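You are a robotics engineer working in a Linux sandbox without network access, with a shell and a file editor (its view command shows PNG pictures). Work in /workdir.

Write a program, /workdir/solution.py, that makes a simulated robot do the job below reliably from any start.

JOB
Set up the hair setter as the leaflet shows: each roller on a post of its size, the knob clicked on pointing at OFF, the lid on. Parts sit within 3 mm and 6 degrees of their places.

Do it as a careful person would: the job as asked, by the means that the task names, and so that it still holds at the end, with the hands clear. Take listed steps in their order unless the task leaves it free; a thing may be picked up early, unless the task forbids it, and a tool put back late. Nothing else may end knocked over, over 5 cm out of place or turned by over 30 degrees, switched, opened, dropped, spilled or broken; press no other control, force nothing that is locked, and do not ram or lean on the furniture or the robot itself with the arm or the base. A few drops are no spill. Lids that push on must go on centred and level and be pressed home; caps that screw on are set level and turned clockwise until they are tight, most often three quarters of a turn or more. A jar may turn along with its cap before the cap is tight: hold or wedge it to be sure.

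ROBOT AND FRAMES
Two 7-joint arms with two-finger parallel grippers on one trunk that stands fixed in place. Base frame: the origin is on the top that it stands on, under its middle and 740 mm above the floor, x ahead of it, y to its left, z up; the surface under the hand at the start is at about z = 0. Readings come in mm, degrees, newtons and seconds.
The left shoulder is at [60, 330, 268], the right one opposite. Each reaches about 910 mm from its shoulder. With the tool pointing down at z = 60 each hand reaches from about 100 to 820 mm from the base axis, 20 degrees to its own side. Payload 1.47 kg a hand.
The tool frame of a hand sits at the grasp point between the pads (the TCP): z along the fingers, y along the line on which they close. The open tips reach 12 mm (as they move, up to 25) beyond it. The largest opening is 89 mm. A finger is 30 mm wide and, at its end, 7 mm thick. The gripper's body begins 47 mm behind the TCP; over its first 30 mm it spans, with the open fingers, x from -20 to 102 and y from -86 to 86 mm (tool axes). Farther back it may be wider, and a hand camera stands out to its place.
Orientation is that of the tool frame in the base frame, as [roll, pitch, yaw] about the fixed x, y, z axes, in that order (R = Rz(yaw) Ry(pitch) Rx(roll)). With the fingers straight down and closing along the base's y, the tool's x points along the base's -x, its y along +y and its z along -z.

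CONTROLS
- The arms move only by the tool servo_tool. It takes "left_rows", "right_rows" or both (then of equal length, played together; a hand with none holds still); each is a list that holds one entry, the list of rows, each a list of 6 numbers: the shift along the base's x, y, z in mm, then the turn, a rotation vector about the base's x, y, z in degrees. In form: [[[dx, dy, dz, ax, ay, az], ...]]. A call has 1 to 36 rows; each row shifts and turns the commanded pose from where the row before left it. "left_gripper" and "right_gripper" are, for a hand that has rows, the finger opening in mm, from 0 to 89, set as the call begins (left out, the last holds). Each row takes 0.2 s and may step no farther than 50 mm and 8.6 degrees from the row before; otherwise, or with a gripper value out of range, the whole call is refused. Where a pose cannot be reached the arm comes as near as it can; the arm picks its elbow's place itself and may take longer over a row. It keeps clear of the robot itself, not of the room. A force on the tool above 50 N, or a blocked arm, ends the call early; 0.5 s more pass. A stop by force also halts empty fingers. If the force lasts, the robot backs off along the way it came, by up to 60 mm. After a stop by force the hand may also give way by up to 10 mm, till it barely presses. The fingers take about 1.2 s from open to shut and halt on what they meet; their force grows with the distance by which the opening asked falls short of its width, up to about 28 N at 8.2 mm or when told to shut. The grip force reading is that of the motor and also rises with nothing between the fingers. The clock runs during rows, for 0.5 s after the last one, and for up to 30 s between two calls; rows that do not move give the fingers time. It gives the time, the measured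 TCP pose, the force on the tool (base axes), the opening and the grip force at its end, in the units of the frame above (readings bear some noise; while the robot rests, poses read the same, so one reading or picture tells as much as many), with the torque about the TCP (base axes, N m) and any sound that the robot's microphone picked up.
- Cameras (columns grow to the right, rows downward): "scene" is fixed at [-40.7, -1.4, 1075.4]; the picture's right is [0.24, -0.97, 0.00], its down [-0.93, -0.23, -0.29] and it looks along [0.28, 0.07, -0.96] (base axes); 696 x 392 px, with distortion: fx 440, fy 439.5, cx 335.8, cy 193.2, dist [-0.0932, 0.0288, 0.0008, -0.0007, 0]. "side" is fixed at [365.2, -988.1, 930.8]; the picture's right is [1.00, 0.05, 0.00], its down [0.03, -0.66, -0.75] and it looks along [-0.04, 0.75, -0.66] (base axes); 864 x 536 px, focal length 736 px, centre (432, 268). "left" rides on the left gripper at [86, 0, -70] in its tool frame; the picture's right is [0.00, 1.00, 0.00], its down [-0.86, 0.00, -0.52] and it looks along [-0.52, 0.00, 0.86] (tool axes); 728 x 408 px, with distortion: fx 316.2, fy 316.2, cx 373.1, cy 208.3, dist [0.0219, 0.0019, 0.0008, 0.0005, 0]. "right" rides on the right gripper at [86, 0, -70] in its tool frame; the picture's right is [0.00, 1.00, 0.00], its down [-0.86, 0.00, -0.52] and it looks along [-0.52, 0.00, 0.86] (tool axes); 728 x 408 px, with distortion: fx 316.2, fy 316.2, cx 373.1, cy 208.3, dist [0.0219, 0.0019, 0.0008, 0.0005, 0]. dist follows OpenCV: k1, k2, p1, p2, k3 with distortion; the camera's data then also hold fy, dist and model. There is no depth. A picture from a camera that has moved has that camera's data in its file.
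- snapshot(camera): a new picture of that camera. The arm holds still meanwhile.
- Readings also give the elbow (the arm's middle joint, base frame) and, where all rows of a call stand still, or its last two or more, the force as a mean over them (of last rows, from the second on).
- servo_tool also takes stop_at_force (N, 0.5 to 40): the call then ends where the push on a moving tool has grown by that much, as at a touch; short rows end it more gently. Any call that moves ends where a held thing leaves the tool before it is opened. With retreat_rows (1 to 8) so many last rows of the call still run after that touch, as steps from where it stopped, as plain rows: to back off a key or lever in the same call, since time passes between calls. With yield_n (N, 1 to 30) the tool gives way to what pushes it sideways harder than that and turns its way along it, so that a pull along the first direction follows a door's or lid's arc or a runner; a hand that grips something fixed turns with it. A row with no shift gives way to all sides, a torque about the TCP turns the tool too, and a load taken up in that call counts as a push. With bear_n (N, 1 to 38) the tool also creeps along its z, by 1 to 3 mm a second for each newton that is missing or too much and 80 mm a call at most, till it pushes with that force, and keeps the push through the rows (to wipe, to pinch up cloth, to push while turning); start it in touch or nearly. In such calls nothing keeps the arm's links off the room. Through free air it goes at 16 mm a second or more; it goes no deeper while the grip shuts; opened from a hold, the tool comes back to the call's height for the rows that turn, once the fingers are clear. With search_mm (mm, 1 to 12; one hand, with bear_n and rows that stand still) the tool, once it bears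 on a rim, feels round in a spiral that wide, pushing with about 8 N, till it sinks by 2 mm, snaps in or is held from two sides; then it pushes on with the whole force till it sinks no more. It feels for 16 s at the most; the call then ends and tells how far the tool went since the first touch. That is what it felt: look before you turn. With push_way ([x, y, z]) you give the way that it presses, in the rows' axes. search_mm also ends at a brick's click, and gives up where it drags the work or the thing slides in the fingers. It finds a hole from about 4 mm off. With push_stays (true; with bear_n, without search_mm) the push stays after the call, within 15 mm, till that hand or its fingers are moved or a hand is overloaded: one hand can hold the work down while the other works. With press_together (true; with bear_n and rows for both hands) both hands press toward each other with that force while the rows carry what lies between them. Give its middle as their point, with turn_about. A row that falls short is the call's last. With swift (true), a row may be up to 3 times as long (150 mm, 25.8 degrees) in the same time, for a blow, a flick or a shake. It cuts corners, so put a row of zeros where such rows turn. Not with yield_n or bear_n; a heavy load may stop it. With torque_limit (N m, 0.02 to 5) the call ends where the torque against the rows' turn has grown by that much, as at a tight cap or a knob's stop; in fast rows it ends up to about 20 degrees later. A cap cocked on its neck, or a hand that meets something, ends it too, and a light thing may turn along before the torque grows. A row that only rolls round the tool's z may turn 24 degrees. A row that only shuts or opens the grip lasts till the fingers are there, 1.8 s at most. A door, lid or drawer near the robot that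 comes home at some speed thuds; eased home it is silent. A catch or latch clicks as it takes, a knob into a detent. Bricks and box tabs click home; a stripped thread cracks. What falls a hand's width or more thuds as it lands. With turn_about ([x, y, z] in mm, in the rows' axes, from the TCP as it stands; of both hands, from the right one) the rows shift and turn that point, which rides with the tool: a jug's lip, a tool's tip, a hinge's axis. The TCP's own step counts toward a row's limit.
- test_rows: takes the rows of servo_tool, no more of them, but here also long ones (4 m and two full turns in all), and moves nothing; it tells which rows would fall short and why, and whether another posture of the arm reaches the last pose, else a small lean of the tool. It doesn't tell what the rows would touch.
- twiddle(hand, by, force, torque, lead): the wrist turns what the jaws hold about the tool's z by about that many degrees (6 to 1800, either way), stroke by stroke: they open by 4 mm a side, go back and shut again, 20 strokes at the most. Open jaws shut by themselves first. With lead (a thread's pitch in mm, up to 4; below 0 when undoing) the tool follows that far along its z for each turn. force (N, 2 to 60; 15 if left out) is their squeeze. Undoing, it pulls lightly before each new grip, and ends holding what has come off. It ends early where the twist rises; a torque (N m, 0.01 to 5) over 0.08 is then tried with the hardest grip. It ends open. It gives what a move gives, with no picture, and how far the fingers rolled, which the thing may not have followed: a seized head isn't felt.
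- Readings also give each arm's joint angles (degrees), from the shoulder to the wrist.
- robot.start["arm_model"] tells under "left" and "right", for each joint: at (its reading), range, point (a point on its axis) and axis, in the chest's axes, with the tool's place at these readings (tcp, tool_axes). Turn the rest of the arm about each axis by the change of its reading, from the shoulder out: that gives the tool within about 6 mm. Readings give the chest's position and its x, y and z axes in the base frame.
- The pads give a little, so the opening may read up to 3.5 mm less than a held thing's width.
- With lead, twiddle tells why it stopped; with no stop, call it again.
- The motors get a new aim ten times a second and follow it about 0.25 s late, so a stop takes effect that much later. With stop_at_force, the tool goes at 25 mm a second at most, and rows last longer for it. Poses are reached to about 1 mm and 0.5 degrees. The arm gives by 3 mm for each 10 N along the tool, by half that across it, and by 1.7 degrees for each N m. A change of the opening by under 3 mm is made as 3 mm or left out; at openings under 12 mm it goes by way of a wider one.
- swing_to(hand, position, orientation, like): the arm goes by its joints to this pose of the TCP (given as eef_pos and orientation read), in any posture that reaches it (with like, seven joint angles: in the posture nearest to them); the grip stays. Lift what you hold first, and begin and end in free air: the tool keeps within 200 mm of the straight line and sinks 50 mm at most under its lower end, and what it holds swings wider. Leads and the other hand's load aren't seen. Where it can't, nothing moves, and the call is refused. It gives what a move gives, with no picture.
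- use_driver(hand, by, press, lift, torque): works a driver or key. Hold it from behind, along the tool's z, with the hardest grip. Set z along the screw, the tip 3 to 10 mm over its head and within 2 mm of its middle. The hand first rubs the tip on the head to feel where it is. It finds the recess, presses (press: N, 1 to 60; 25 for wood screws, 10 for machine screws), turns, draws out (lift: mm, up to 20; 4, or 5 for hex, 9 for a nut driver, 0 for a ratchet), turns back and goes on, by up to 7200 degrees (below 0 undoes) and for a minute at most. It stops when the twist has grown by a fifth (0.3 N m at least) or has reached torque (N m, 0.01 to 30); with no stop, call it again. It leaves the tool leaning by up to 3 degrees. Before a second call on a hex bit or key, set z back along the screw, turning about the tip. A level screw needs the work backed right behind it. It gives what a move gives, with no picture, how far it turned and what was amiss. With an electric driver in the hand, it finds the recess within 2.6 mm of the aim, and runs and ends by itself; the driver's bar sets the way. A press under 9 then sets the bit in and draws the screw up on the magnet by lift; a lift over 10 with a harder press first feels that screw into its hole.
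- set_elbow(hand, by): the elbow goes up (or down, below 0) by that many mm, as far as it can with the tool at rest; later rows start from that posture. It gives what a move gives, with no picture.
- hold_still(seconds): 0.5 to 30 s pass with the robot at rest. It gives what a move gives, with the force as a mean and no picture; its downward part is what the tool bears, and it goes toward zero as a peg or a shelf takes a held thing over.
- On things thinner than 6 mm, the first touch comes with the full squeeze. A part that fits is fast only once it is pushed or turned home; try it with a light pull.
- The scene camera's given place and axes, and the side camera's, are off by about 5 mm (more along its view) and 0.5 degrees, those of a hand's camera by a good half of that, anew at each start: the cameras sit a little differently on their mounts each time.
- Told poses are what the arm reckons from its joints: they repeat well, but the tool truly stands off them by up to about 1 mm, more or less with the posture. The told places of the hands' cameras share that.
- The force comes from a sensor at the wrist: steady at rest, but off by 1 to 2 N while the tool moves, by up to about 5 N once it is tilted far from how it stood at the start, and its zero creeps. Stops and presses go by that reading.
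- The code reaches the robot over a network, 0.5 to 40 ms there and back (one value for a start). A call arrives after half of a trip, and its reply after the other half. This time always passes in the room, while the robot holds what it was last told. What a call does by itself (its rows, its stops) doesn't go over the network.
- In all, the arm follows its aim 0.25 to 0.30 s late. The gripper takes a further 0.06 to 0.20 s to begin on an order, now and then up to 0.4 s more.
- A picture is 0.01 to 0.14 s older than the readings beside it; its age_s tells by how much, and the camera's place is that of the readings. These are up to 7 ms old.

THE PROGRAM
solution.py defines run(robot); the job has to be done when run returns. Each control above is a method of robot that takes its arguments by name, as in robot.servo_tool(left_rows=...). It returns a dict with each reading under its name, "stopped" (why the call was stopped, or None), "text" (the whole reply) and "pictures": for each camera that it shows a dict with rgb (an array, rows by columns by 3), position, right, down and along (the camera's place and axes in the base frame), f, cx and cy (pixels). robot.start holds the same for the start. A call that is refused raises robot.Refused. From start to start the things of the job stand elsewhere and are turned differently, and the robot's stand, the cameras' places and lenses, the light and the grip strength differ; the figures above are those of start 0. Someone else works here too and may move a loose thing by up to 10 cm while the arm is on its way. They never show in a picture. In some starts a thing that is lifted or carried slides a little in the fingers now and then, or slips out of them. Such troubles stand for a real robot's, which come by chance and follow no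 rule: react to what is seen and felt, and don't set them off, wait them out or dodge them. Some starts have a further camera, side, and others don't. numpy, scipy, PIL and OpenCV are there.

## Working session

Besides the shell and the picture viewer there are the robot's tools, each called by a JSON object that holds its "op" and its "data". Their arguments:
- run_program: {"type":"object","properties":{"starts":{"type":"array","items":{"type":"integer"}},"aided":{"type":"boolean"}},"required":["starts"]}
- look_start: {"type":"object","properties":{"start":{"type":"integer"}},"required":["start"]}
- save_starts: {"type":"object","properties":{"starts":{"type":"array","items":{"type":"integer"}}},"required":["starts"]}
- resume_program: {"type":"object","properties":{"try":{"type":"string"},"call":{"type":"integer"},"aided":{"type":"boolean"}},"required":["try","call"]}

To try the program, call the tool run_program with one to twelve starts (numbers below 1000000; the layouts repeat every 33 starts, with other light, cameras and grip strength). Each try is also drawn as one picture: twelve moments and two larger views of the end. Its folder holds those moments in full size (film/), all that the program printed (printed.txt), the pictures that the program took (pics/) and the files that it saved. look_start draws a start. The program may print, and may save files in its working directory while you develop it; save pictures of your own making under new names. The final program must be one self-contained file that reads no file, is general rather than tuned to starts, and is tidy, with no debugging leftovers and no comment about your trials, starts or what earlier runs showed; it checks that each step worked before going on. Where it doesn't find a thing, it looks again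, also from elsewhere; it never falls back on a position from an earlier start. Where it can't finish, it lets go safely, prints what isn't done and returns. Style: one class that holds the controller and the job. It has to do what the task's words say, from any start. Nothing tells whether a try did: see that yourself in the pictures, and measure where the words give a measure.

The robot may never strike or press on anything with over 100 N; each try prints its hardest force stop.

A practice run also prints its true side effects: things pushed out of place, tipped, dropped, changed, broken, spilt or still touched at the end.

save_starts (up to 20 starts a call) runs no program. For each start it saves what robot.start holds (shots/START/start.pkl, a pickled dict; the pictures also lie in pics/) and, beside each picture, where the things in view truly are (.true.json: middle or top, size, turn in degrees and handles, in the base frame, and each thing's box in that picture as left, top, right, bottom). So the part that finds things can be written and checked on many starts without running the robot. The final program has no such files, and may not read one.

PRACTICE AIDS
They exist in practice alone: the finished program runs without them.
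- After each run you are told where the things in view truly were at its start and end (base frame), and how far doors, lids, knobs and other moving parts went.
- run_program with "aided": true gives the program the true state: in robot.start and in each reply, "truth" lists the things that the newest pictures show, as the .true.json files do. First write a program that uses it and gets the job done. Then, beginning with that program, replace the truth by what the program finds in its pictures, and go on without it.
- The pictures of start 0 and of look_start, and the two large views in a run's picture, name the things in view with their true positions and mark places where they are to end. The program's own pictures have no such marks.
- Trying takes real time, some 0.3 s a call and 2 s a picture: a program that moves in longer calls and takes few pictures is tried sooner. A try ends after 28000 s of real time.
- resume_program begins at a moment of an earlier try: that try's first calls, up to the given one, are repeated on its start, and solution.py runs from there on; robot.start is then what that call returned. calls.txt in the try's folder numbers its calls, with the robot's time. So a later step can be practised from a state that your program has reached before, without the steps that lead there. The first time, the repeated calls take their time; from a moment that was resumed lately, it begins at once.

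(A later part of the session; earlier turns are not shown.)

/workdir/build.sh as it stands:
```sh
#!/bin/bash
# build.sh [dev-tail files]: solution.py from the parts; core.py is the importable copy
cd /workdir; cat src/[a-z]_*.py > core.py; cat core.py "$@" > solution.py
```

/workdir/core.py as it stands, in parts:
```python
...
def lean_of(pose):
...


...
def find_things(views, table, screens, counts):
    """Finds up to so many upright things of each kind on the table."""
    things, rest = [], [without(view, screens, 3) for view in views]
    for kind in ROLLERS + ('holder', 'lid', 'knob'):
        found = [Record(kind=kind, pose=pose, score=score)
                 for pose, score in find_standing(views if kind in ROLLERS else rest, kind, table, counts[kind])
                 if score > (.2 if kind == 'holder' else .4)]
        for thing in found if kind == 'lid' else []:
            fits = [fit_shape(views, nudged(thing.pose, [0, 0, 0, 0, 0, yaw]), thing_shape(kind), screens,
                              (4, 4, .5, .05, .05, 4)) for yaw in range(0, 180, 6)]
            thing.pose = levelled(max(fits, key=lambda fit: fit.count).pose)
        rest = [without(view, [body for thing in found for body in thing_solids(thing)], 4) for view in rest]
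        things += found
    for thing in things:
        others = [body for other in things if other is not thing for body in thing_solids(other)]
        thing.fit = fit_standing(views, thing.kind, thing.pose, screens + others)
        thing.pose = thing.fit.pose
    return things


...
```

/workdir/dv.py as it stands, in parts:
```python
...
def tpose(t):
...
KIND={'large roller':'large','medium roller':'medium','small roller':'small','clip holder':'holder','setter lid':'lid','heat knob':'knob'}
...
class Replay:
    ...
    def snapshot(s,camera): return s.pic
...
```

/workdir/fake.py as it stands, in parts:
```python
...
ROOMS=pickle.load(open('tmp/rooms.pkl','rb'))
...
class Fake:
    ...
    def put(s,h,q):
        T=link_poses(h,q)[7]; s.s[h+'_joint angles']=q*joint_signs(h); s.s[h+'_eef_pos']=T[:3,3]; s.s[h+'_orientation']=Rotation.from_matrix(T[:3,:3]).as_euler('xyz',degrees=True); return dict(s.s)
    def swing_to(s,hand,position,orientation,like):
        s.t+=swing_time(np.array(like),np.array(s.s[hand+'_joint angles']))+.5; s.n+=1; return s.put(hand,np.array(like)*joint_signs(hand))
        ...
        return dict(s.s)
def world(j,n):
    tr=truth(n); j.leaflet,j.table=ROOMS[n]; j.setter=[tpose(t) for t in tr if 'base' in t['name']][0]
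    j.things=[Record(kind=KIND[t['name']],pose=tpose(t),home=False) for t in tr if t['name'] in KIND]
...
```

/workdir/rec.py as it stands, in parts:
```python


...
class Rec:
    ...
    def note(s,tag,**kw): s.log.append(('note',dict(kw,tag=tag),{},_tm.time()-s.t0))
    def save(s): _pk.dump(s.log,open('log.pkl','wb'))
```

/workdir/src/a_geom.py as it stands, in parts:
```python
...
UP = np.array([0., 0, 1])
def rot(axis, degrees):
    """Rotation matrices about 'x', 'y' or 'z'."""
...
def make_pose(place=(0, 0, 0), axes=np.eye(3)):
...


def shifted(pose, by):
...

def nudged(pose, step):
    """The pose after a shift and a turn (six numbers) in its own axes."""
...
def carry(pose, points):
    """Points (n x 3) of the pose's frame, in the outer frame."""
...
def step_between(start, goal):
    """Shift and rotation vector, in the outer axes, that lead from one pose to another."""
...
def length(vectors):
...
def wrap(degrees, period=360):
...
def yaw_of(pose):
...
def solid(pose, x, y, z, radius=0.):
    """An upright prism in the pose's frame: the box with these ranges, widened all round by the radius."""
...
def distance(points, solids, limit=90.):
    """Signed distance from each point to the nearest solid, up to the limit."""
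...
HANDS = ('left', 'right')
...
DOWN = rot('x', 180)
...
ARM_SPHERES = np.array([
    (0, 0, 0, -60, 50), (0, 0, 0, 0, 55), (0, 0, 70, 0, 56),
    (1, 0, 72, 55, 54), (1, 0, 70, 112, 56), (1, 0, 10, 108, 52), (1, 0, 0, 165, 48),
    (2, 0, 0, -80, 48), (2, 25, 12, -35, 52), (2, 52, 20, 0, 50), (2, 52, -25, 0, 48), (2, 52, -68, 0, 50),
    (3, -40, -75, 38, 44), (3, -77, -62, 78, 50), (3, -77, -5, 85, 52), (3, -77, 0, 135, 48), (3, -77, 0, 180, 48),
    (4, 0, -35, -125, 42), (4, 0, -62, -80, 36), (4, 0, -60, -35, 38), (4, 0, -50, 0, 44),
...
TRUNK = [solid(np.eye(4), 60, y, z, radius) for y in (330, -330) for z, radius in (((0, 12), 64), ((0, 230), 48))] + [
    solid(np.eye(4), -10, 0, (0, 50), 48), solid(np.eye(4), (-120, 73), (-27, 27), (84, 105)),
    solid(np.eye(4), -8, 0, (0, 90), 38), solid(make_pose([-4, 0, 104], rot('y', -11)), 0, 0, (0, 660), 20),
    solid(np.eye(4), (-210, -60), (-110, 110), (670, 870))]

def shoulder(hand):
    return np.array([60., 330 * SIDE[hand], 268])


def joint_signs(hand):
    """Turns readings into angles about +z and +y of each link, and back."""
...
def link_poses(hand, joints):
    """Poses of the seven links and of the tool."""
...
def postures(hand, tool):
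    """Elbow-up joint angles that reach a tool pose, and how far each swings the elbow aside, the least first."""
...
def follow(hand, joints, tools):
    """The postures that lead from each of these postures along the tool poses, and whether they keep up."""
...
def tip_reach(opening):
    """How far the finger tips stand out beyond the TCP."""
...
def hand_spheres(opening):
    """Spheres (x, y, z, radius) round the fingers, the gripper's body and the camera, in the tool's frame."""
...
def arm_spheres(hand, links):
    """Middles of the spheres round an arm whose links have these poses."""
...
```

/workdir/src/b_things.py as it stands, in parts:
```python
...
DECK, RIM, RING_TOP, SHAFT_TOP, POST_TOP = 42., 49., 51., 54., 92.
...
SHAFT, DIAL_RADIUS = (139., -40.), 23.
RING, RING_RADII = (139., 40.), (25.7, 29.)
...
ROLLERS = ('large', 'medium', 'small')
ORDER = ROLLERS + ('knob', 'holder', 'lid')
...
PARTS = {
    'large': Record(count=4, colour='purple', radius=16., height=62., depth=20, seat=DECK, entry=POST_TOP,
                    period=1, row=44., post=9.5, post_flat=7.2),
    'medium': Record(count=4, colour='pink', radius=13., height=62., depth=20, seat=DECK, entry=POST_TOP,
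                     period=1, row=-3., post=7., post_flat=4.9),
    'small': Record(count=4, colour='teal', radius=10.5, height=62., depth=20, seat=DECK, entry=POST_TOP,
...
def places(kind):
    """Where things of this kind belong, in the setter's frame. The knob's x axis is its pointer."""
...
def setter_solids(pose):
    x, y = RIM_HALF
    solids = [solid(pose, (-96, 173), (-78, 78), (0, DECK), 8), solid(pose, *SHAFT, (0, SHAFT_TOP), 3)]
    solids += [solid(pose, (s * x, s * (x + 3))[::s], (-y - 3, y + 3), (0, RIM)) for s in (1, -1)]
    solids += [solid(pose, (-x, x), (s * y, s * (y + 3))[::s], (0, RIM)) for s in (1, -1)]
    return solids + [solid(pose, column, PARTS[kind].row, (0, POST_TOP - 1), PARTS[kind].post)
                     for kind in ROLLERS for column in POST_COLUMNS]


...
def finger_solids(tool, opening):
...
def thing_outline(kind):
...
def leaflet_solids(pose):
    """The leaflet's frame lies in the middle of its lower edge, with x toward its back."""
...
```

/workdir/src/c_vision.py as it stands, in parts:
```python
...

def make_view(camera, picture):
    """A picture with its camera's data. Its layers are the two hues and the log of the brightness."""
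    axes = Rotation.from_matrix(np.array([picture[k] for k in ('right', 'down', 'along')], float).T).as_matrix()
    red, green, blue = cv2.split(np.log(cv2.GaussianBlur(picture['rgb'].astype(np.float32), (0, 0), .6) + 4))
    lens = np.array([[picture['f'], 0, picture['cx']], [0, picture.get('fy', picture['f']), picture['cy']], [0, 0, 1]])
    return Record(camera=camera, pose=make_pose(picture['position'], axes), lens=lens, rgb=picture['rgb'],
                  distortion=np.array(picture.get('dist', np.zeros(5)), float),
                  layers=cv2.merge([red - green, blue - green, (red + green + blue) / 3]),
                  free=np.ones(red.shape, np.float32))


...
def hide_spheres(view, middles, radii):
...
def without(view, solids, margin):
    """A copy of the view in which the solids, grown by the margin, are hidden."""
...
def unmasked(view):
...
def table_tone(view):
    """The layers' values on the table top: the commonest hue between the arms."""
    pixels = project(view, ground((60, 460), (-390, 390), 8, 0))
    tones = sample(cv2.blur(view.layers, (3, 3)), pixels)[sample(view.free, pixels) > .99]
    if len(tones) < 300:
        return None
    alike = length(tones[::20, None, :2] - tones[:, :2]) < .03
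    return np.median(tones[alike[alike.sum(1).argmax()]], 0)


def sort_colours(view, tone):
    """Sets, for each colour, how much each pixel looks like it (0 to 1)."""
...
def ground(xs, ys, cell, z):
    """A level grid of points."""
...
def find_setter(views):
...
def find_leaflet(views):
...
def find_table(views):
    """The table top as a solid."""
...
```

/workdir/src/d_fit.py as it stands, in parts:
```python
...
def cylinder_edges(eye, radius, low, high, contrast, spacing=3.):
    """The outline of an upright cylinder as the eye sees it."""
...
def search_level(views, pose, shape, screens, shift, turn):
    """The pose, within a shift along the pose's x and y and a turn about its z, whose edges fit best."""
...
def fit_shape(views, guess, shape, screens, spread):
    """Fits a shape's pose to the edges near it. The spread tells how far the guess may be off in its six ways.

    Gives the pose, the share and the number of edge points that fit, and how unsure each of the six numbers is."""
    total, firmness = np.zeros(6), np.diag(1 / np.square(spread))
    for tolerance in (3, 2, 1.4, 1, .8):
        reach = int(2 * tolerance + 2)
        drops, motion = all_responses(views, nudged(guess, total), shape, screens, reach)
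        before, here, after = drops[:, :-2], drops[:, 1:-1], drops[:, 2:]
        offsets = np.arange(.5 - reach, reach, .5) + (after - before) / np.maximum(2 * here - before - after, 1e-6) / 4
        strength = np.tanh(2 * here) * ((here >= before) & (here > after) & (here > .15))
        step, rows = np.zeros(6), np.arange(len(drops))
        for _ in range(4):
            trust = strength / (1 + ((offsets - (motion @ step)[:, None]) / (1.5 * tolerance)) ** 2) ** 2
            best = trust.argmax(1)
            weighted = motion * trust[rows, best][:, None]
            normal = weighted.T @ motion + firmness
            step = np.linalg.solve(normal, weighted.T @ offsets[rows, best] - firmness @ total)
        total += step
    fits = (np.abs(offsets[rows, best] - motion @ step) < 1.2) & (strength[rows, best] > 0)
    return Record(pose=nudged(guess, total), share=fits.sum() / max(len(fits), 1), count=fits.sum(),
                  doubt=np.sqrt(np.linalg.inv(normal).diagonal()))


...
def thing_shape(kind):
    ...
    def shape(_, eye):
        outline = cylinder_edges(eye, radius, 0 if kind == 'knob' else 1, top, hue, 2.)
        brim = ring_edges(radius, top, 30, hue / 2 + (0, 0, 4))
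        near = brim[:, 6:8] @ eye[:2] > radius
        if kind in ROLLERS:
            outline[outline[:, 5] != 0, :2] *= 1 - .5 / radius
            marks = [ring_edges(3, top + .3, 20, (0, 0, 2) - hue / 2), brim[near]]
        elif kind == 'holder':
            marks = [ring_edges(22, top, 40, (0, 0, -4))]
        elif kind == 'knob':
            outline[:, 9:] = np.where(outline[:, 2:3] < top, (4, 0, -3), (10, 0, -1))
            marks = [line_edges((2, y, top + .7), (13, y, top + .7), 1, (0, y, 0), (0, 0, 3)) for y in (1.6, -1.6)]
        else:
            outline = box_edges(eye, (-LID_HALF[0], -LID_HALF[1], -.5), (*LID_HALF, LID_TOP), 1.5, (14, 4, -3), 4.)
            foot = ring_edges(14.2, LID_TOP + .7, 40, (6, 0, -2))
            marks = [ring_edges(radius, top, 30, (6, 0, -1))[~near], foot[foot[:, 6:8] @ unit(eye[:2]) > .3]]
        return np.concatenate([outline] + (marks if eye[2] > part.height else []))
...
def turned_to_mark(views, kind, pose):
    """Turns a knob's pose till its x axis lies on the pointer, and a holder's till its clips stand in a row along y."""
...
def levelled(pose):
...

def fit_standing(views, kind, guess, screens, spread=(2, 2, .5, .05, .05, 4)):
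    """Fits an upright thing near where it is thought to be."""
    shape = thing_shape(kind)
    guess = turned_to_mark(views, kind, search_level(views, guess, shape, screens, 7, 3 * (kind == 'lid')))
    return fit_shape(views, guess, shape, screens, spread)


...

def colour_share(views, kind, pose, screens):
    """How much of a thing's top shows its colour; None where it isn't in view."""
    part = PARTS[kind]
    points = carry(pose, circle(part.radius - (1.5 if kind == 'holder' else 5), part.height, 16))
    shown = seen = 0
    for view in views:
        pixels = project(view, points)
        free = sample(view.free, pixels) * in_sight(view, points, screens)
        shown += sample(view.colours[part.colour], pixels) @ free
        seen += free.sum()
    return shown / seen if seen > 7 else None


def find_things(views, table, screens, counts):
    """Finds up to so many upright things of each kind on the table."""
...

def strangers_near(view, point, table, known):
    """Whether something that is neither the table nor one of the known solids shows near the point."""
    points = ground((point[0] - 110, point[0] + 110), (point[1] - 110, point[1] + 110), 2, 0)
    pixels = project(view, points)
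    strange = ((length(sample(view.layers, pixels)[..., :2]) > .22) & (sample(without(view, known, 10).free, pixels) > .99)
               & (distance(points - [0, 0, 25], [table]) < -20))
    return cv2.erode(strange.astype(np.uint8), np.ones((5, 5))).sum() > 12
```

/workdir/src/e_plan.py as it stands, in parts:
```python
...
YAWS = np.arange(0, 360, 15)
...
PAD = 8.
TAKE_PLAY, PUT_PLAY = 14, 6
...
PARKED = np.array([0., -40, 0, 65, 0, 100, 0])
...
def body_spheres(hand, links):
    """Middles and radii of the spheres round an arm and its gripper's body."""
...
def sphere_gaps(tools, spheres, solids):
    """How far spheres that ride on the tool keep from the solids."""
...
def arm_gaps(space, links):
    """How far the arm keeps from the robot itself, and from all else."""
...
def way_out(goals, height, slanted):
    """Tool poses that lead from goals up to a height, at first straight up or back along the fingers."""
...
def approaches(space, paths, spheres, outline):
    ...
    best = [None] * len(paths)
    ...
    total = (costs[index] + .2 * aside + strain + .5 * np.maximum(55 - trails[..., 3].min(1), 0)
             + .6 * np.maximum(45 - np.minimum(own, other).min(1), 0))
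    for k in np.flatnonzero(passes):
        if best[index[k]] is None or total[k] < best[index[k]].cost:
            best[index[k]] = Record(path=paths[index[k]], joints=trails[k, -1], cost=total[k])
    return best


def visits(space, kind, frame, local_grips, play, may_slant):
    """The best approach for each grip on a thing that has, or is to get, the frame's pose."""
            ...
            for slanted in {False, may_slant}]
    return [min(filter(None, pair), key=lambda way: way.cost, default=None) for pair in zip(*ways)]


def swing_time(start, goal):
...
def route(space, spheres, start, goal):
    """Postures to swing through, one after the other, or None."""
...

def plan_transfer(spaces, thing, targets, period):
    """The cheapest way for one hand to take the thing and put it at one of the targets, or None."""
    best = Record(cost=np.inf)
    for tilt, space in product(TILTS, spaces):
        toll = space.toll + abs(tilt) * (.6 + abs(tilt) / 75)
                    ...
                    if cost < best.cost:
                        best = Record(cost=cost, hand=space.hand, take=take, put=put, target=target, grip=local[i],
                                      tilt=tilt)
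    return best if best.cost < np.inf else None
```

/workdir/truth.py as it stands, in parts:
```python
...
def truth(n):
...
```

```bash
cd /workdir && cp -r src tmp/src_before_job && python - <<'EOF'
import re
def sub(f,a,b):
    s=open(f).read(); assert s.count(a)==1,(f,a,s.count(a)); open(f,'w').write(s.replace(a,b))
sub('src/d_fit.py',"cylinder_edges(eye, radius, 0 if kind == 'knob' else 1, top, hue, 2.)","cylinder_edges(eye, radius, 1 if kind == 'holder' else 0, top, hue, 2.)")
sub('src/b_things.py',"""    solids = [solid(pose, (-96, 173), (-78, 78), (0, DECK), 8), solid(pose, *SHAFT, (0, SHAFT_TOP), 3)]
""","""    solids = [solid(pose, (-96, 173), (-78, 78), (0, DECK), 8), solid(pose, *SHAFT, (0, SHAFT_TOP), 3),
              solid(pose, *RING, (0, RING_TOP - 2), RING_RADII[1])]
""")
s=open('src/d_fit.py').read()
a=s.index('def fit_standing'); b=s.index('def colour_share')
s=s[:a]+'''def fit_standing(views, kind, guess, screens, spread=(2, 2, .05, .05, .05, 4)):
    """Fits an upright thing near where it is thought to be."""
    shape = thing_shape(kind)
    guess = turned_to_mark(views, kind, search_level(views, guess, shape, screens, 9, 3 * (kind == 'lid')))
    return fit_shape(views, guess, shape, screens, spread)


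def fit_held(view, kind, held):
    """Fits a thing in the fingers, also where it has slid in them."""
    shape, screens = thing_shape(kind), finger_solids(view.tool, view.opening)
    views = [without(unmasked(view), screens, 2)]
    best = fit_shape(views, turned_to_mark(views, kind, view.tool @ held), shape, screens, (.4, .4, .4, .3, .3, 3))
    if best.share < .75:
        pad = view.tool @ make_pose([0, 0, tip_reach(view.opening) - PAD])
        for x, z, turn in product((0, -4, 4), (0, -4, 4, 8, 12), (0, -4, 4, -9, 9)):
            guess = nudged(pad, [x, 0, z, 0, turn, 0]) @ np.linalg.inv(pad) @ view.tool @ held
            fit = fit_shape(views, turned_to_mark(views, kind, guess), shape, screens, (3, 3, 3, 3, 3, 4))
            if fit.share > best.share + .03:
                best = fit
    return best


def is_sound(fit):
    return fit.share > .6 and fit.count > 25


'''+s[b:]
s=s[:s.index('def strangers_near')]
open('src/d_fit.py','w').write(s)
sub('src/e_plan.py',"""             + .6 * np.maximum(45 - np.minimum(own, other).min(1), 0))
""","""             + .6 * np.maximum(45 - np.minimum(own, other).min(1), 0)
             + sum(20 * (np.abs(trails[:, -1] - posture).max(1) < 20) for posture in space.shunned))
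""")
sub('src/e_plan.py',"Record(path=paths[index[k]], joints=trails[k, -1], cost=total[k])","Record(hand=space.hand, path=paths[index[k]], joints=trails[k, -1], cost=total[k])")
sub('src/e_plan.py',"""    return [min(filter(None, pair), key=lambda way: way.cost, default=None) for pair in zip(*ways)]
""","""    return [cheapest(pair) for pair in zip(*ways)]


def cheapest(options):
    return min(filter(None, options), key=lambda option: option.cost, default=None)
""")
sub('src/e_plan.py',"""                        best = Record(cost=cost, hand=space.hand, take=take, put=put, target=target, grip=local[i],
                                      tilt=tilt)
    return best if best.cost < np.inf else None
""",'''                        best = Record(cost=cost, thing=thing, way=take)
    return best if best.cost < np.inf else None


def plan_put(space, load, targets):
    """The cheapest way to bring what a hand holds to one of the targets, or None."""
    turns = make_pose(axes=rot('z', YAWS[YAWS % PARTS[load.kind].period == 0]))
    return cheapest(Record(cost=way.cost + 3 * swing_time(space.joints, way.joints), way=way, index=index, turn=turn)
                    for index, target in enumerate(targets)
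                    for way, turn in zip(visits(space, load.kind, target, turns @ np.linalg.inv(load.held), PUT_PLAY), turns)
                    if way)
''')
sub('src/e_plan.py',"def visits(space, kind, frame, local_grips, play, may_slant):","def visits(space, kind, frame, local_grips, play, may_slant=False):")
sub('src/e_plan.py',"def plan_transfer(spaces, thing, targets, period):","def plan_transfer(spaces, thing, targets):")
sub('src/e_plan.py',"""    best = Record(cost=np.inf)
""","""    best, period = Record(cost=np.inf), PARTS[thing.kind].period
""")
EOF
cat > src/f_job.py <<'EOF'
# ---------------------------------------------------------------- the job

CAMERA_IN_TOOL = make_pose([85.5, 0, -70.5], rot('y', -31) @ rot('z', 90))
LOOKOUTS = ((300, 250), (300, -250), (400, 90), (400, -90), (280, 480), (280, -480))
SURFACE = [solid(np.eye(4), (-2000, 2000), (-2000, 2000), (-100, 0))]
UNKNOWN_ROOM = [solid(np.eye(4), (0, 900), (-900, 900), (0, 110)), solid(np.eye(4), (520, 900), (-900, 900), (0, 280))]
NAMES = {'knob': 'knob', 'holder': 'clip holder', 'lid': 'lid', **{kind: kind + ' roller' for kind in ROLLERS}}


class HairSetterJob:
    """Holds what is known of the table, moves the arms and works through the leaflet."""

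    def __init__(self, robot):
        self.robot, self.state = robot, robot.start
        self.mounts, self.tones = {}, {}
        self.room, self.table, self.setter = UNKNOWN_ROOM, None, None
        self.things, self.load, self.clicked = [], None, False
        self.way, self.shunned = None, []

    # ------------------------------------------------------------ readings and moves

    def call(self, control, **arguments):
        """Uses a control, keeps its readings and tells why it was stopped, if it was."""
        self.state = getattr(self.robot, control)(**arguments)
        load = self.load
        if load and not self.grips(load.hand, load.kind):
            self.load = None
            raise RuntimeError(f'the {NAMES[load.kind]} has left the fingers')
        return self.state['stopped']

    def tool(self, hand):
        axes = Rotation.from_euler('xyz', self.state[hand + '_orientation'], degrees=True).as_matrix()
        return make_pose(self.state[hand + '_eef_pos'], axes)

    def joints(self, hand):
        return np.array(self.state[hand + '_joint angles']) * joint_signs(hand)

    def opening(self, hand):
        return self.state[hand + '_opening']

    def grips(self, hand, kind):
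        return abs(self.opening(hand) - 2 * PARTS[kind].radius + 1) < 4

    def heard_snap(self):
        return any(line.startswith('heard') and 'snap' in line for line in self.state['text'].splitlines())

    def rows(self, hand, goals):
        rows = []
        for start, goal in zip([self.tool(hand), *goals], goals):
            step = step_between(start, goal)
            count = int(max(length(step[:3]) / 35, length(step[3:]) / 8)) + 1
            rows += [(step / count).tolist()] * count
        return rows

    def move(self, hand, goals, rest=0, opening=None, **limits):
        """Goes in straight lines through the tool poses, then rests for so many rows. Only limits may stop it."""
        arguments = {hand + '_rows': [self.rows(hand, goals) + [[0.] * 6] * rest]}
        if opening is not None:
            arguments[hand + '_gripper'] = float(opening)
        if self.call('servo_tool', **arguments, **limits) and not limits:
            raise RuntimeError('a move was stopped')

    def set_fingers(self, hand, opening):
        if abs(self.opening(hand) - opening) > 1:
            self.move(hand, [], rest=2, opening=opening)

    def travel(self, hand, goal):
        """Swings the arm to a posture, round all that is known. Tells whether there was a way."""
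        spheres = hand_spheres(self.opening(hand))
        if self.load and self.load.hand == hand:
            outline = carry(self.load.held, thing_outline(self.load.kind))
            spheres = np.r_[spheres, np.c_[outline, np.ones(len(outline))]]
        legs = route(self.space(hand), spheres, self.joints(hand), goal)
        for joints in legs or []:
            if swing_time(self.joints(hand), joints) > .01:
                tool = link_poses(hand, joints)[7]
                angles = Rotation.from_matrix(tool[:3, :3]).as_euler('xyz', degrees=True)
                if self.call('swing_to', hand=hand, position=tool[:3, 3].tolist(), orientation=angles.tolist(),
                             like=(joints * joint_signs(hand)).tolist()):
                    raise RuntimeError('the arm was stopped on its way')
        return legs is not None

    def park(self, hand):
        return swing_time(self.joints(hand), PARKED) < .1 or self.travel(hand, PARKED)

    def hover(self, way, opening=None):
        """Brings the hand to the upper end of a way, with the other arm parked."""
        self.way = way
        self.park(other_hand(way.hand))
        if opening is not None:
            self.set_fingers(way.hand, opening)
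        if not self.travel(way.hand, way.joints):
            raise RuntimeError('the arm has no free way')
        self.move(way.hand, way.path[-1:], rest=1)

    def adopt(self, path, opening, but=None):
        """Makes a corrected path that of the present way, if the hand has room on it and the arm reaches."""
        hand = self.way.hand
        space = self.space(hand, but)
        trail, kept_up = follow(hand, space.joints[None], path[::-1])
        clear = (kept_up.all() and np.min(arm_gaps(space, link_poses(hand, trail))) > 4
                 and sphere_gaps(path, hand_spheres(opening), space.solids + TRUNK).min() > -.5)
        if clear and 'fall short' in self.robot.test_rows(**{hand + '_rows': [self.rows(hand, path[(7, 4, 0),])]})['text']:
            raise RuntimeError('the arm does not reach')
        if clear:
            self.way.path = path
        return clear

    def back_off(self):
        """Goes up along what is left of the present way."""
        if self.way:
            above = [pose for pose in self.way.path[(3, 4, 7),] if pose[2, 3] > self.tool(self.way.hand)[2, 3] + 8]
            if above:
                self.move(self.way.hand, above, rest=1)

    # ------------------------------------------------------------ what stands where

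    def thing_solids(self, but=None):
        return [body for thing in self.things if thing is not but for body in thing_solids(thing)]

    def screens(self, but=None):
        """The setter and all things except that one."""
        return ([] if self.setter is None else setter_solids(self.setter)) + self.thing_solids(but)

    def space(self, hand, but=None, other_parked=False):
        """What planning needs to know for one arm."""
        other = other_hand(hand)
        links = link_poses(other, PARKED if other_parked else self.joints(other))
        middles, radii = body_spheres(other, links)
        fingers = carry(links[7], [[0, 30, -15], [0, -30, -15]])
        return Record(hand=hand, joints=self.joints(hand), solids=SURFACE + self.room + self.screens(but),
                      other_arm=(np.r_[middles, fingers], np.r_[radii, 45, 45]),
                      toll=6 * swing_time(self.joints(other), PARKED),
                      shunned=[way.joints for way in self.shunned if way.hand == hand])

    def spaces(self, but=None):
        return [self.space(hand, but, other_parked=True) for hand in HANDS]

    def home(self, kind, place):
        return levelled(self.setter @ places(kind)[place])

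    def open_places(self, kind):
        taken = {thing.place for thing in self.things if thing.kind == kind}
        return [place for place in range(PARTS[kind].count) if place not in taken]

    def targets(self, kind):
        return [self.home(kind, place) for place in self.open_places(kind)]

    def resting_places(self, kind, but=None):
        """Free poses on the table from which a thing of this kind can be brought home."""
        points = ground((160, 500), (-600, 601), 20, 25).reshape(-1, 3)
        size = length(thing_outline(kind)[:, :2]).max()
        room = distance(points, self.room + self.screens(but) + TRUNK, size + 70) - size
        worth = np.where((room > 10) & (distance(points - 50 * UP, [self.table]) < -24),
                         room - .1 * length(points - [330, 0, 25]), -np.inf)
        for _ in range(5):
            if worth.max() > -np.inf:
                point = points[worth.argmax()]
                worth[length(points - point) < 110] = -np.inf
                for turn in range(0, PARTS[kind].period, 90):
                    pose = make_pose(point * [1, 1, 0], rot('z', yaw_of(self.home(kind, 0)) + turn))
                    if plan_transfer(self.spaces(but), Record(kind=kind, pose=pose), self.targets(kind)):
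                        yield pose

    # ------------------------------------------------------------ looking

    def look(self, hand):
        """A picture of the hand's camera, in which the robot and its load are hidden."""
        view = make_view(self.robot.snapshot(camera=hand)['pictures'][hand])
        view.pose = view.pose @ self.mounts.get(hand, np.eye(4))
        view.tool, view.opening = self.tool(hand), self.opening(hand)
        for arm in HANDS:
            spheres = hand_spheres(self.opening(arm))
            hide_spheres(view, arm_spheres(arm, link_poses(arm, self.joints(arm))), ARM_SPHERES[:, 4] + 8)
            hide_spheres(view, carry(self.tool(arm), spheres[:, :3]), spheres[:, 3] + (1.5 if arm == hand else 10))
        view = without(view, TRUNK[:-1], 4)
        if self.load:
            pose = self.tool(self.load.hand) @ self.load.held
            view = without(view, thing_solids(Record(kind=self.load.kind, pose=pose))[:1], 2)
        if hand not in self.tones:
            self.tones[hand] = table_tone(view)
        sort_colours(view, self.tones[hand])
        return view

    def look_down(self, x, y):
        """Two pictures from high over a point, with the fingers open and nearly shut; none if there is no way."""
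        hand, camera = HANDS[y < 0], make_pose([x, y, 620], rot('z', 90) @ DOWN)
        if self.load and self.load.hand == hand:
            return [self.look(hand)]
        options = postures(hand, camera @ np.linalg.inv(CAMERA_IN_TOOL))[0][:2]
        if not any(self.travel(hand, joints) for joints in options):
            if self.load or not (self.park(other_hand(hand)) and any(self.travel(hand, joints) for joints in options)):
                return []
        views = []
        for opening in (89, 16):
            self.move(hand, [], rest=2, opening=opening)
            views.append(self.look(hand))
        if hand not in self.mounts:
            self.calibrate(hand, views)
        return views

    def calibrate(self, hand, views):
        """Finds how the camera truly sits on its mount, from where it sees the fingers."""
        told, bare, spread = views[0].pose, [unmasked(view) for view in views], (6, 6, 6, .2, .2, .4)
        pose = search_level(bare[1:], told, finger_shape, [], 11, 0)
        for some in (bare[1:], bare):
            pose = fit_shape(some, make_pose(pose[:3, 3], told[:3, :3]), finger_shape, [], spread).pose
        self.mounts[hand] = np.linalg.inv(pose) @ told
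        for view in views:
            view.pose = view.pose @ self.mounts[hand]

    def survey(self):
        """Looks the table over, from more and more places while something is missing."""
        views = []
        for number, lookout in enumerate(LOOKOUTS):
            fresh = self.look_down(*lookout)
            views += fresh
            if number and fresh and self.take_stock(views):
                return
        if self.setter is None:
            raise RuntimeError('the setter is not to be seen')

    def take_stock(self, views):
        """Finds the room, the setter and the things. Tells whether all are there."""
        if self.load:
            return self.locate_setter(views)
        table = find_table(views) if self.setter is None else self.table
        leaflet, score = find_leaflet(views)
        room = wall_solids(table) + (leaflet_solids(leaflet) if score > .4 else UNKNOWN_ROOM[1:])
        if score > .4:
            views = [without(view, leaflet_solids(leaflet), 0) for view in views]
        if not self.locate_setter(views):
            return False
        self.table, self.room = table, room
        self.things = self.things_on_setter(views)
        counts = {kind: PARTS[kind].count - sum(thing.kind == kind for thing in self.things) for kind in ORDER}
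        found = find_things(views, table, self.screens(), counts)
        self.things += found
        return score > .4 and len(found) == sum(counts.values())

    def things_on_setter(self, views):
        """What was put home and still shows there, and as loose things what else shows at the setter's places."""
        found = []
        for kind in ORDER:
            for place in range(PARTS[kind].count):
                pose, was_put = self.home(kind, place), place not in self.open_places(kind)
                share = colour_share(views, kind, pose, [])
                if was_put and (share is None or share > .2 or kind not in ROLLERS):
                    found.append(Record(kind=kind, pose=pose, place=place))
                elif share is not None and share > .6 and is_sound(fit_standing(views, kind, pose, setter_solids(self.setter))):
                    found.append(Record(kind=kind, pose=pose, place=None))
        return found

    def locate_setter(self, views):
        return (self.setter is not None and self.fit_setter(views, self.setter)
                or self.fit_setter(views, find_setter(views)[0]))

    def fit_setter(self, views, guess):
        """Corrects the setter's pose, and those of the things on it. Tells whether it stands near the guess."""
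        def screens(pose):
            placed = [Record(kind=thing.kind, pose=pose @ places(thing.kind)[thing.place])
                      for thing in self.things if thing.place is not None and thing.kind != 'lid']
            return setter_solids(pose)[1:] + [body for thing in placed for body in thing_solids(thing)]
        guess = make_pose(guess[:3, 3] * [1, 1, 0], rot('z', yaw_of(guess)))
        guess = search_level(views, guess, setter_shape, screens(guess), 9, 3)
        fit = fit_shape(views, guess, setter_shape, screens(guess), (2, 2, 1, .3, .3, 1))
        if is_sound(fit):
            self.setter = fit.pose
            for thing in self.things:
                if thing.place is not None:
                    thing.pose = self.home(thing.kind, thing.place)
        return is_sound(fit)

    def inspect(self, hand, thing):
        """Corrects the poses of a loose thing and its neighbours."""
        view = self.look(hand)
        for other in sorted(self.things, key=lambda other: other is not thing):
            far = length((other.pose - thing.pose)[:2, 3])
            if other.place is not None or far > 230:
                continue
            fit = fit_standing([view], other.kind, other.pose, self.screens(other))
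            share = colour_share([view], other.kind, other.pose, self.screens(other))
            if is_sound(fit) and (other is thing or fit.doubt[:2].max() < .5):
                other.pose = fit.pose
            elif other is thing or share is not None and share < .1 and not self.shunned:
                raise RuntimeError(f'a {NAMES[other.kind]} is not where it was')

    def align(self, hand):
        """Corrects the poses of the setter and of the load in the fingers."""
        view = self.look(hand)
        fit = fit_held(view, self.load.kind, self.load.held)
        if is_sound(fit):
            self.load.held = np.linalg.inv(view.tool) @ fit.pose
        if not self.fit_setter([view], self.setter):
            raise RuntimeError('the setter is not where it was')

    def confirm(self, hand, thing):
        """Checks that a thing sits at its place. If not, it counts as loose again."""
        view = self.look(hand)
        if not self.fit_setter([view], self.setter):
            raise RuntimeError('the setter is not where it was')
        fit = fit_standing([view], thing.kind, thing.pose, self.screens(thing)[1:], (2, 2, 3, .5, .5, 4))
        off = step_between(thing.pose, fit.pose)
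        sits = is_sound(fit) and length(off[:3]) < 2.8 and abs(wrap(off[5], PARTS[thing.kind].period)) < 4
        if not sits:
            thing.pose, thing.place = fit.pose, None
        return sits

    # ------------------------------------------------------------ taking and putting

    def choose(self, kind):
        """Plans which loose thing of this kind to take, and how. If need be, it is only brought nearer."""
        loose = [thing for thing in self.things if thing.kind == kind and thing.place is None]
        if not loose:
            raise RuntimeError(f'a {NAMES[kind]} is not to be seen')
        plan = cheapest(plan_transfer(self.spaces(thing), thing, self.targets(kind)) for thing in loose)
        relays = (plan_transfer(self.spaces(thing), thing, [pose])
                  for thing in loose for pose in self.resting_places(kind, thing))
        plan = plan or next(filter(None, relays), None)
        if not plan:
            raise RuntimeError(f'there is no way to bring a {NAMES[kind]} home')
        return plan.thing, plan.way

    def fetch(self, kind):
        """Takes a thing of this kind and lifts it."""
        width = 2 * PARTS[kind].radius
        for _ in range(4):
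            thing, way = self.choose(kind)
            hand, local_path = way.hand, np.linalg.inv(thing.pose) @ way.path
            self.hover(way, width + TAKE_PLAY)
            self.inspect(hand, thing)
            path = thing.pose @ local_path
            if length(step_between(way.path[0], path[0])[3:]) < 10 and self.adopt(path, width + TAKE_PLAY, thing):
                break
        else:
            raise RuntimeError(f'the fingers have no room round a {NAMES[kind]}')
        self.move(hand, path[(7, 4, 3),], rest=1)
        self.inspect(hand, thing)
        way.path = thing.pose @ local_path
        self.move(hand, way.path[(3, 0),], stop_at_force=4)
        if length((self.tool(hand) - way.path[0])[:3, 3]) > 3:
            raise RuntimeError('the fingers have met something')
        self.set_fingers(hand, width - 10)
        if not self.grips(hand, kind):
            self.set_fingers(hand, width + TAKE_PLAY)
            raise RuntimeError(f'the fingers have missed the {NAMES[kind]}')
        self.things = [other for other in self.things if other is not thing]
        self.load = Record(hand=hand, kind=kind, held=np.linalg.inv(self.tool(hand)) @ thing.pose)
        self.load.held[1, 3] -= carry(self.load.held, [UP * (PARTS[kind].height - 10)])[0, 1]
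        self.back_off()

    def let_go(self, pose, place=None):
        """Opens the fingers round the load, which has this pose, and goes up."""
        load, self.load = self.load, None
        self.things.append(Record(kind=load.kind, pose=pose, place=place))
        self.set_fingers(load.hand, 2 * PARTS[load.kind].radius + PUT_PLAY)
        self.back_off()

    def deliver(self):
        """Brings the load home. Tells whether it sits there."""
        hand, kind = self.load.hand, self.load.kind
        part = PARTS[kind]
        near = 73 if kind == 'lid' else part.entry - part.seat + 20
        for attempt in range(4):
            plan = plan_put(self.space(hand), self.load, self.targets(kind))
            if not plan:
                break
            place = self.open_places(kind)[plan.index]

            def goal():
                return self.home(kind, place) @ plan.turn @ np.linalg.inv(self.load.held)
            self.hover(plan.way)
            self.align(hand)
            if not self.adopt(way_out(goal(), plan.way.path[-1, 2, 3], False), 2 * part.radius + PUT_PLAY):
                continue
            self.move(hand, [plan.way.path[-1], shifted(goal(), UP * near)], rest=1)
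            self.align(hand)
            seated = self.seat(hand, goal(), near, feel=attempt > 0)
            plan.way.path = way_out(self.tool(hand), plan.way.path[-1, 2, 3], False)
            if seated:
                self.let_go(self.home(kind, place), place)
                return self.confirm(hand, self.things[-1])
            self.back_off()
        self.set_down()
        return False

    def seat(self, hand, goal, near, feel):
        """Lowers the load into its place: till it touches, then yielding, then feeling round. Tells if it is in."""
        part = PARTS[self.load.kind]
        half_way = (part.entry - part.seat) / 2

        def short():
            self.clicked |= self.load.kind == 'knob' and self.heard_snap()
            return self.tool(hand)[2, 3] - goal[2, 3]
        self.move(hand, [shifted(goal, UP * (near - 6)), shifted(goal, UP * -4)], stop_at_force=5)
        if short() > 1.5:
            self.move(hand, [shifted(self.tool(hand), UP * (-4 - short()))], stop_at_force=9, yield_n=2)
        if short() > half_way and feel:
            self.move(hand, [], rest=5, bear_n=10, search_mm=5, push_way=[0, 0, -1])
        return short() < half_way

    def set_down(self):
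        """Stands the load on a free part of the table."""
        hand, kind = self.load.hand, self.load.kind
        for pose in self.resting_places(kind):
            plan = plan_put(self.space(hand), self.load, [pose])
            if plan:
                self.hover(plan.way)
                self.move(hand, [plan.way.path[3]])
                self.move(hand, [shifted(plan.way.path[0], UP * -6)], stop_at_force=3)
                self.let_go(pose)
                return
        raise RuntimeError(f'there is no room to set the {NAMES[kind]} down')

    def click_knob(self):
        """Presses the knob home with the shut fingers, once it is seen to point at OFF. Tells whether it clicked."""
        knob = next(thing for thing in self.things if thing.kind == 'knob')
        part = PARTS['knob']
        presses = make_pose(axes=rot('z', YAWS)) @ make_pose(UP * (part.height + tip_reach(0)), DOWN)
        plan = cheapest(Record(cost=space.toll + way.cost + 6 * swing_time(space.joints, way.joints), way=way)
                        for space in self.spaces(knob)
                        for way in visits(space, 'knob', knob.pose, presses, -2 * part.radius) if way)
        if not plan:
            raise RuntimeError('no hand reaches the knob')
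        way, hand, local_path = plan.way, plan.way.hand, np.linalg.inv(knob.pose) @ plan.way.path
        self.hover(way, 0)
        self.move(hand, [way.path[3]], rest=1)
        if self.confirm(hand, knob):
            way.path = knob.pose @ local_path
            self.move(hand, [way.path[2], shifted(way.path[0], UP * -4)], stop_at_force=4)
            for force in (22, 38):
                if not self.heard_snap():
                    self.move(hand, [], rest=12, bear_n=force, yield_n=3, push_way=[0, 0, -1])
            self.clicked = self.heard_snap()
        self.back_off()
        return self.clicked

    # ------------------------------------------------------------ the leaflet

    def steps_left(self):
        return [kind for kind in ORDER if self.open_places(kind) or kind == 'knob' and not self.clicked]

    def step(self):
        """Does what comes next. Tells whether that brought the job on."""
        if not self.load:
            kind = self.steps_left()[0]
            if not self.open_places(kind):
                return self.click_knob()
            self.fetch(kind)
        return self.deliver()

    def work(self):
        for hand in HANDS:
            self.move(hand, [shifted(self.tool(hand), UP * (420 - self.tool(hand)[2, 3]))])
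        surveyed, setbacks = False, 0
        for _ in range(80):
            if not self.steps_left() or setbacks > 7:
                break
            setbacks += 1
            try:
                if not surveyed:
                    self.back_off()
                    self.way = None
                    self.survey()
                    surveyed = not self.load
                if self.step():
                    setbacks, self.shunned = 0, []
            except (RuntimeError, self.robot.Refused) as trouble:
                print(f'Looking again: {trouble}.')
                surveyed = False
                self.shunned += [self.way] if self.way else []
        self.finish()

    def finish(self):
        """Leaves the hands empty and clear, and tells what isn't done."""
        try:
            self.back_off()
            if self.load:
                self.set_down()
            for hand in HANDS:
                self.park(hand)
        except (RuntimeError, self.robot.Refused) as trouble:
            print(f'The hands are not clear: {trouble}.')
        for kind in self.steps_left():
            count = len(self.open_places(kind))
            print(f'Not done: {count} x {NAMES[kind]} not in place.' if count else 'Not done: the knob has not clicked.')


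def run(robot):
    HairSetterJob(robot).work()
EOF
python - <<'EOF'
def sub(f,a,b):
    s=open(f).read(); assert s.count(a)==1,(f,a,s.count(a)); open(f,'w').write(s.replace(a,b))
import os; os.chdir('/workdir')
sub('src/a_geom.py','''def shoulder(hand):''','''def other_hand(hand):
    return HANDS[hand == 'left']


def shoulder(hand):''')
sub('src/c_vision.py','def make_view(camera, picture):','def make_view(picture):')
sub('src/c_vision.py','Record(camera=camera, pose=','Record(pose=')
sub('src/c_vision.py','''    if len(tones) < 300:
        return None
''','''    if len(tones) < 300:
        raise RuntimeError('the table is not to be seen')
''')
s=open('src/b_things.py').read().rstrip('\n')+'''


def wall_solids(table):
    """Walls stand behind the table and to its left."""
    depth, width, _ = table.half
    return [solid(table.pose, (depth, depth + 200), (-2000, 2000), (0, 1500)),
            solid(table.pose, (-2000, 2000), (width + 40, width + 200), (0, 1500))]


'''
open('src/b_things.py','w').write(s)
sub('dv.py',"w.i=i;","w.i=i; w.camera=a['camera'];")
EOF
./build.sh && OMP_NUM_THREADS=1 python t10.py | sed -n 8,14p; OMP_NUM_THREADS=1 python t8.py 009_start41 2>&1 | grep take | head -9
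```

```text
m2
   large [ 0.22  0.24 -0.11 -0.14  0.22  0.01  0.86 72.25] [0.55 0.53 0.49 0.26 0.32 0.04 0.1 ] 0.68
   mediu [ 0.47  0.02  0.25  0.11  0.7   0.    0.88 65.25] [0.37 0.24 0.42 0.07 0.14 0.03 0.02] 0.85
   small [-0.14 -0.13  0.25  0.19  0.31  0.    0.91 58.92] [0.44 0.36 0.63 0.35 0.45 0.02 0.03] 0.86
   knob  [-0.63 -0.03  0.61  0.32  0.95 -0.68  0.88 44.  ] [0.37 0.07 0.54 0.21 0.72 0.2  0.08] 0.8
   holde [-0.32  0.24  0.2   0.02 -0.19 -0.    1.   92.25] [0.05 0.19 0.03 0.03 0.03 0.01 0.  ] 0.99
   lid   [ -0.03  -0.17   0.15   0.07  -0.3    0.03   0.86 116.25] [0.13 0.14 0.12 0.02 0.05 0.04 0.1 ] 0.75
l take large [-0.38  0.2  -0.01] [-0.75  0.21 -0.45] [-1.03  0.22 -0.81] 0.92
l take large [-0.76  0.02 -0.01] [-1.52  0.08 -0.67] [-2.41  0.11 -1.41] 0.88
l take large [-0.42 -0.69 -0.01] [-1.   -0.69 -0.74] [-1.64 -0.69 -1.56] 0.86
l take large [-0.84 -0.07 -0.01] [-1.49 -0.07 -0.78] [-2.53 -0.04 -2.05] 0.88
r take medium [-0.63  0.04 -0.01] [-1.11  0.05 -0.66] [-1.56  0.06 -1.27] 0.92
r take medium [-0.68 -0.71 -0.01] [-0.95 -0.7  -0.34] [-1.22 -0.69 -0.68] 0.9
r take small [-0.24 -0.39 -0.  ] [-0.44 -0.39 -0.26] [-0.69 -0.38 -0.59] 0.94
l take small [-0.29 -0.79 -0.01] [-0.72 -0.79 -0.54] [-1.71 -0.8  -1.81] 0.85
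l take small [ 1.09 -0.06 -0.01] [ 0.74 -0.06 -0.48] [ 0.2  -0.05 -1.18] 0.94
```

```bash
cd /workdir && python - <<'EOF'
def sub(f,a,b):
    s=open(f).read(); assert s.count(a)==1,(f,a,s.count(a)); open(f,'w').write(s.replace(a,b))
sub('src/f_job.py',"""        self.load.held[1, 3] -= carry(self.load.held, [UP * (PARTS[kind].height - 10)])[0, 1]
""","""        self.load.held[1, 3] -= carry(self.load.held, [UP * (PARTS[kind].height - 10)])[0, 1]
        self.clicked &= kind != 'knob'
""")
EOF
cat > sub.py <<'EOF'
def sub(f,a,b):
    f='/workdir/src/'+f+'.py'; s=open(f).read(); assert s.count(a)==1,(f,a,s.count(a)); open(f,'w').write(s.replace(a,b))
def between(f,a,b,new):
    f='/workdir/src/'+f+'.py'; s=open(f).read(); assert s.count(a)==1,(a,s.count(a)); i=s.index(a); k=s.index(b,i+1) if b else len(s); open(f,'w').write(s[:i]+new+s[k:])
EOF
cat > dbg_tail.py <<'EOF'
import sys as _sys, copy as _cp, traceback as _tb
class Dbg(HairSetterJob):
    extra=()
    def step(s):
        s.robot.note('step',job=_cp.deepcopy({k:v for k,v in vars(s).items() if k not in('robot','state')}))
        n=sum(t.place is not None for t in s.things)
        if n in s.extra and not s.load: s.extra=[e for e in s.extra if e!=n]; raise RuntimeError('forced')
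        r=super().step()
        if not r: print('  step without progress',len(s.robot.log),s.steps_left()[:1])
        return r
    def survey(s):
        if s.setter is not None: print('  survey at',len(s.robot.log),s.state['t'])
        s.robot.note('survey',job=_cp.deepcopy({k:v for k,v in vars(s).items() if k not in('robot','state')}))
        super().survey()
def _wrap(robot):
    global is_sound
    old=is_sound
    def is_sound(fit):
        f=_sys._getframe(1); loc=f.f_locals
        kind=getattr(loc.get('other') or loc.get('thing'),'kind',None)
        if not getattr(fit,'noted',0): robot.note('fit',where=f.f_code.co_name,kind=kind,main=loc.get('other') is loc.get('thing'),**vars(fit))
        fit.noted=1
        return old(fit)
def run(robot):
    robot=Rec(robot); _wrap(robot); j=Dbg(robot)
    try: j.work()
    except Exception: print(_tb.format_exc()[-900:])
    print('t',j.state['t'],'real',round(_tm.time()-robot.t0)); robot.save()
EOF
echo "Dbg.extra=(8,14)" > tmp/extra.py; ./build.sh rec.py dbg_tail.py tmp/extra.py; python -c "import ast;ast.parse(open('solution.py').read())"; python -m pyflakes core.py 2>&1 | head
```

```text
python3.13: No module named pyflakes
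```

{"op": "run_program", "data": {"starts": [0], "aided": true}}

```text
start 0: the program ran to its end; ended at 13 s after 12 calls; force stops 0; side effects: none; picture: runs/012_start0/film.png
truly, at the start (base frame, mm): hair setter base middle [342.0, -48.0, 46.0], turned -91.0 degrees; large roller middle [388.0, 216.0, 31.0], turned 47.0 degrees; large roller middle [453.0, 350.0, 31.0], turned -33.0 degrees; large roller middle [281.0, 250.0, 31.0], turned -7.0 degrees; large roller middle [208.0, 449.0, 31.0], turned 123.0 degrees; medium roller middle [119.0, 169.0, 31.0], turned 69.0 degrees; medium roller middle [310.0, 155.0, 31.0], turned 32.0 degrees; medium roller middle [185.0, 327.0, 31.0], turned 110.0 degrees; medium roller middle [170.0, 379.0, 31.0], turned -55.0 degrees; small roller middle [163.0, 127.0, 31.0], turned -88.0 degrees; small roller middle [534.0, 290.0, 31.0], turned -38.0 degrees; small roller middle [347.0, 295.0, 31.0], turned 24.0 degrees; small roller middle [466.0, 209.0, 31.0], turned -124.0 degrees; clip holder middle [176.0, 19.0, 21.0], turned -65.0 degrees; setter lid middle [332.0, -309.0, 48.0], turned -179.0 degrees; heat knob middle [90.0, -172.0, 9.0], turned -39.0 degrees
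truly, at the end (base frame, mm): hair setter base middle [342.0, -48.0, 46.0], turned -91.0 degrees; large roller middle [388.0, 216.0, 31.0], turned 47.0 degrees; large roller middle [453.0, 350.0, 31.0], turned -33.0 degrees; large roller middle [281.0, 250.0, 31.0], turned -7.0 degrees; large roller middle [208.0, 449.0, 31.0], turned 123.0 degrees; medium roller middle [119.0, 169.0, 31.0], turned 69.0 degrees; medium roller middle [310.0, 155.0, 31.0], turned 32.0 degrees; medium roller middle [185.0, 327.0, 31.0], turned 110.0 degrees; medium roller middle [170.0, 379.0, 31.0], turned -55.0 degrees; small roller middle [163.0, 127.0, 31.0], turned -88.0 degrees; small roller middle [534.0, 290.0, 31.0], turned -38.0 degrees; small roller middle [347.0, 295.0, 31.0], turned 24.0 degrees; small roller middle [466.0, 209.0, 31.0], turned -124.0 degrees; clip holder middle [176.0, 19.0, 21.0], turned -65.0 degrees; setter lid middle [332.0, -309.0, 48.0], turned -179.0 degrees; heat knob middle [90.0, -172.0, 9.0], turned -39.0 degrees
Traceback (most recent call last):
  File "solution.py", line 1498, in run
    try: j.work()
         ~~~~~~^^
  File "solution.py", line 1429, in work
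    if self.step():
       ~~~~~~~~~^^
  File "solution.py", line 1478, in step
    n=sum(t.place is not None for t in s.things)
  File "solution.py", line 1478, in <genexpr>
    n=sum(t.place is not None for t in s.things)
          ^^^^^^^
AttributeError: 'types.SimpleNamespace' object has no attribute 'place'

t 13.3 real 17
```

```bash
cd /workdir && python - <<'EOF'
from sub import *
sub('d_fit',"Record(kind=kind, pose=pose, score=score)","Record(kind=kind, pose=pose, place=None, score=score)")
s=open('fake.py').read()
s=s[:s.index("def world")]
s=s.replace("        return dict(s.s)\n","""        s.s['text']='heard: snap' if 'bear_n' in k else ''
        for h in HANDS:
            if h+'_gripper' in k and s.s[h+'_eef_pos'][2]<150 and s.kind and k[h+'_gripper']==2*PARTS[s.kind].radius-10: s.s[h+'_opening']+=10
        return dict(s.s)
    def test_rows(s,**k): return {'text':''}
    Refused=KeyboardInterrupt; kind=None
""")
s+='''class Job(HairSetterJob):
    def survey(j):
        ok=[j.travel(HANDS[y<0],postures(HANDS[y<0],make_pose([x,y,620],rot('z',90)@DOWN)@np.linalg.inv(CAMERA_IN_TOOL))[0][0]) for x,y in LOOKOUTS[:2]]
        if not all(ok): print('survey',ok)
        if j.setter is None:
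            tr=truth(j.n); leaflet,j.table=ROOMS[j.n]; j.room=wall_solids(j.table)+leaflet_solids(leaflet); j.setter=[tpose(t) for t in tr if 'base' in t['name']][0]
            j.things=[Record(kind=KIND[t['name']],pose=tpose(t)@make_pose(axes=rot('z',90*('knob' in t['name']))),place=None) for t in tr if t['name'] in KIND]
    def inspect(j,h,t): j.robot.kind=t.kind
    def align(j,h): pass
    def confirm(j,h,t): j.out+=h[0]+(str(round(180-lean_of(j.tool(h)))) if lean_of(j.tool(h))<175 else '')+' '; return True
    def set_down(j): j.out+='RELAY '; super().set_down()
if __name__=='__main__':
  for n in map(int,sys.argv[1:]):
    r=Fake(n); j=Job(r); j.n=n; j.out=''; t0=time.time(); j.work()
    print(n,f'cpu {time.time()-t0:.0f} swings {r.n} {r.t:.0f}s',j.out,flush=True)
'''
open('fake.py','w').write(s)
EOF
./build.sh rec.py dbg_tail.py tmp/extra.py; export OMP_NUM_THREADS=1; (python fake.py 0 2 6 &  python fake.py 11 22 29; wait)
```

```text
0 cpu 29 swings 42 74s l l l l15 l l15 r15 r15 r r r l l30 l l r 
11 cpu 33 swings 47 82s l r l l15 l l r r15 r r r r15 l l l r 
22 cpu 34 swings 38 68s l l r r15 r r r15 r15 r r r r30 r15 r r r 
29 cpu 26 swings 39 81s l l l l l l l l l l l l15 l15 l r30 r 
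Looking again: there is no way to bring a lid home.
Looking again: there is no way to bring a lid home.
Looking again: there is no way to bring a lid home.
Looking again: there is no way to bring a lid home.
Looking again: there is no way to bring a lid home.
Looking again: there is no way to bring a lid home.
Looking again: there is no way to bring a lid home.
Looking again: there is no way to bring a lid home.
Not done: 1 x lid not in place.
2 cpu 123 swings 40 81s l l r r r r r r r r r r15 r r r15 
6 cpu 37 swings 53 91s l l l15 l15 l r r30 l15 l l r r30 l15 l l r 
```

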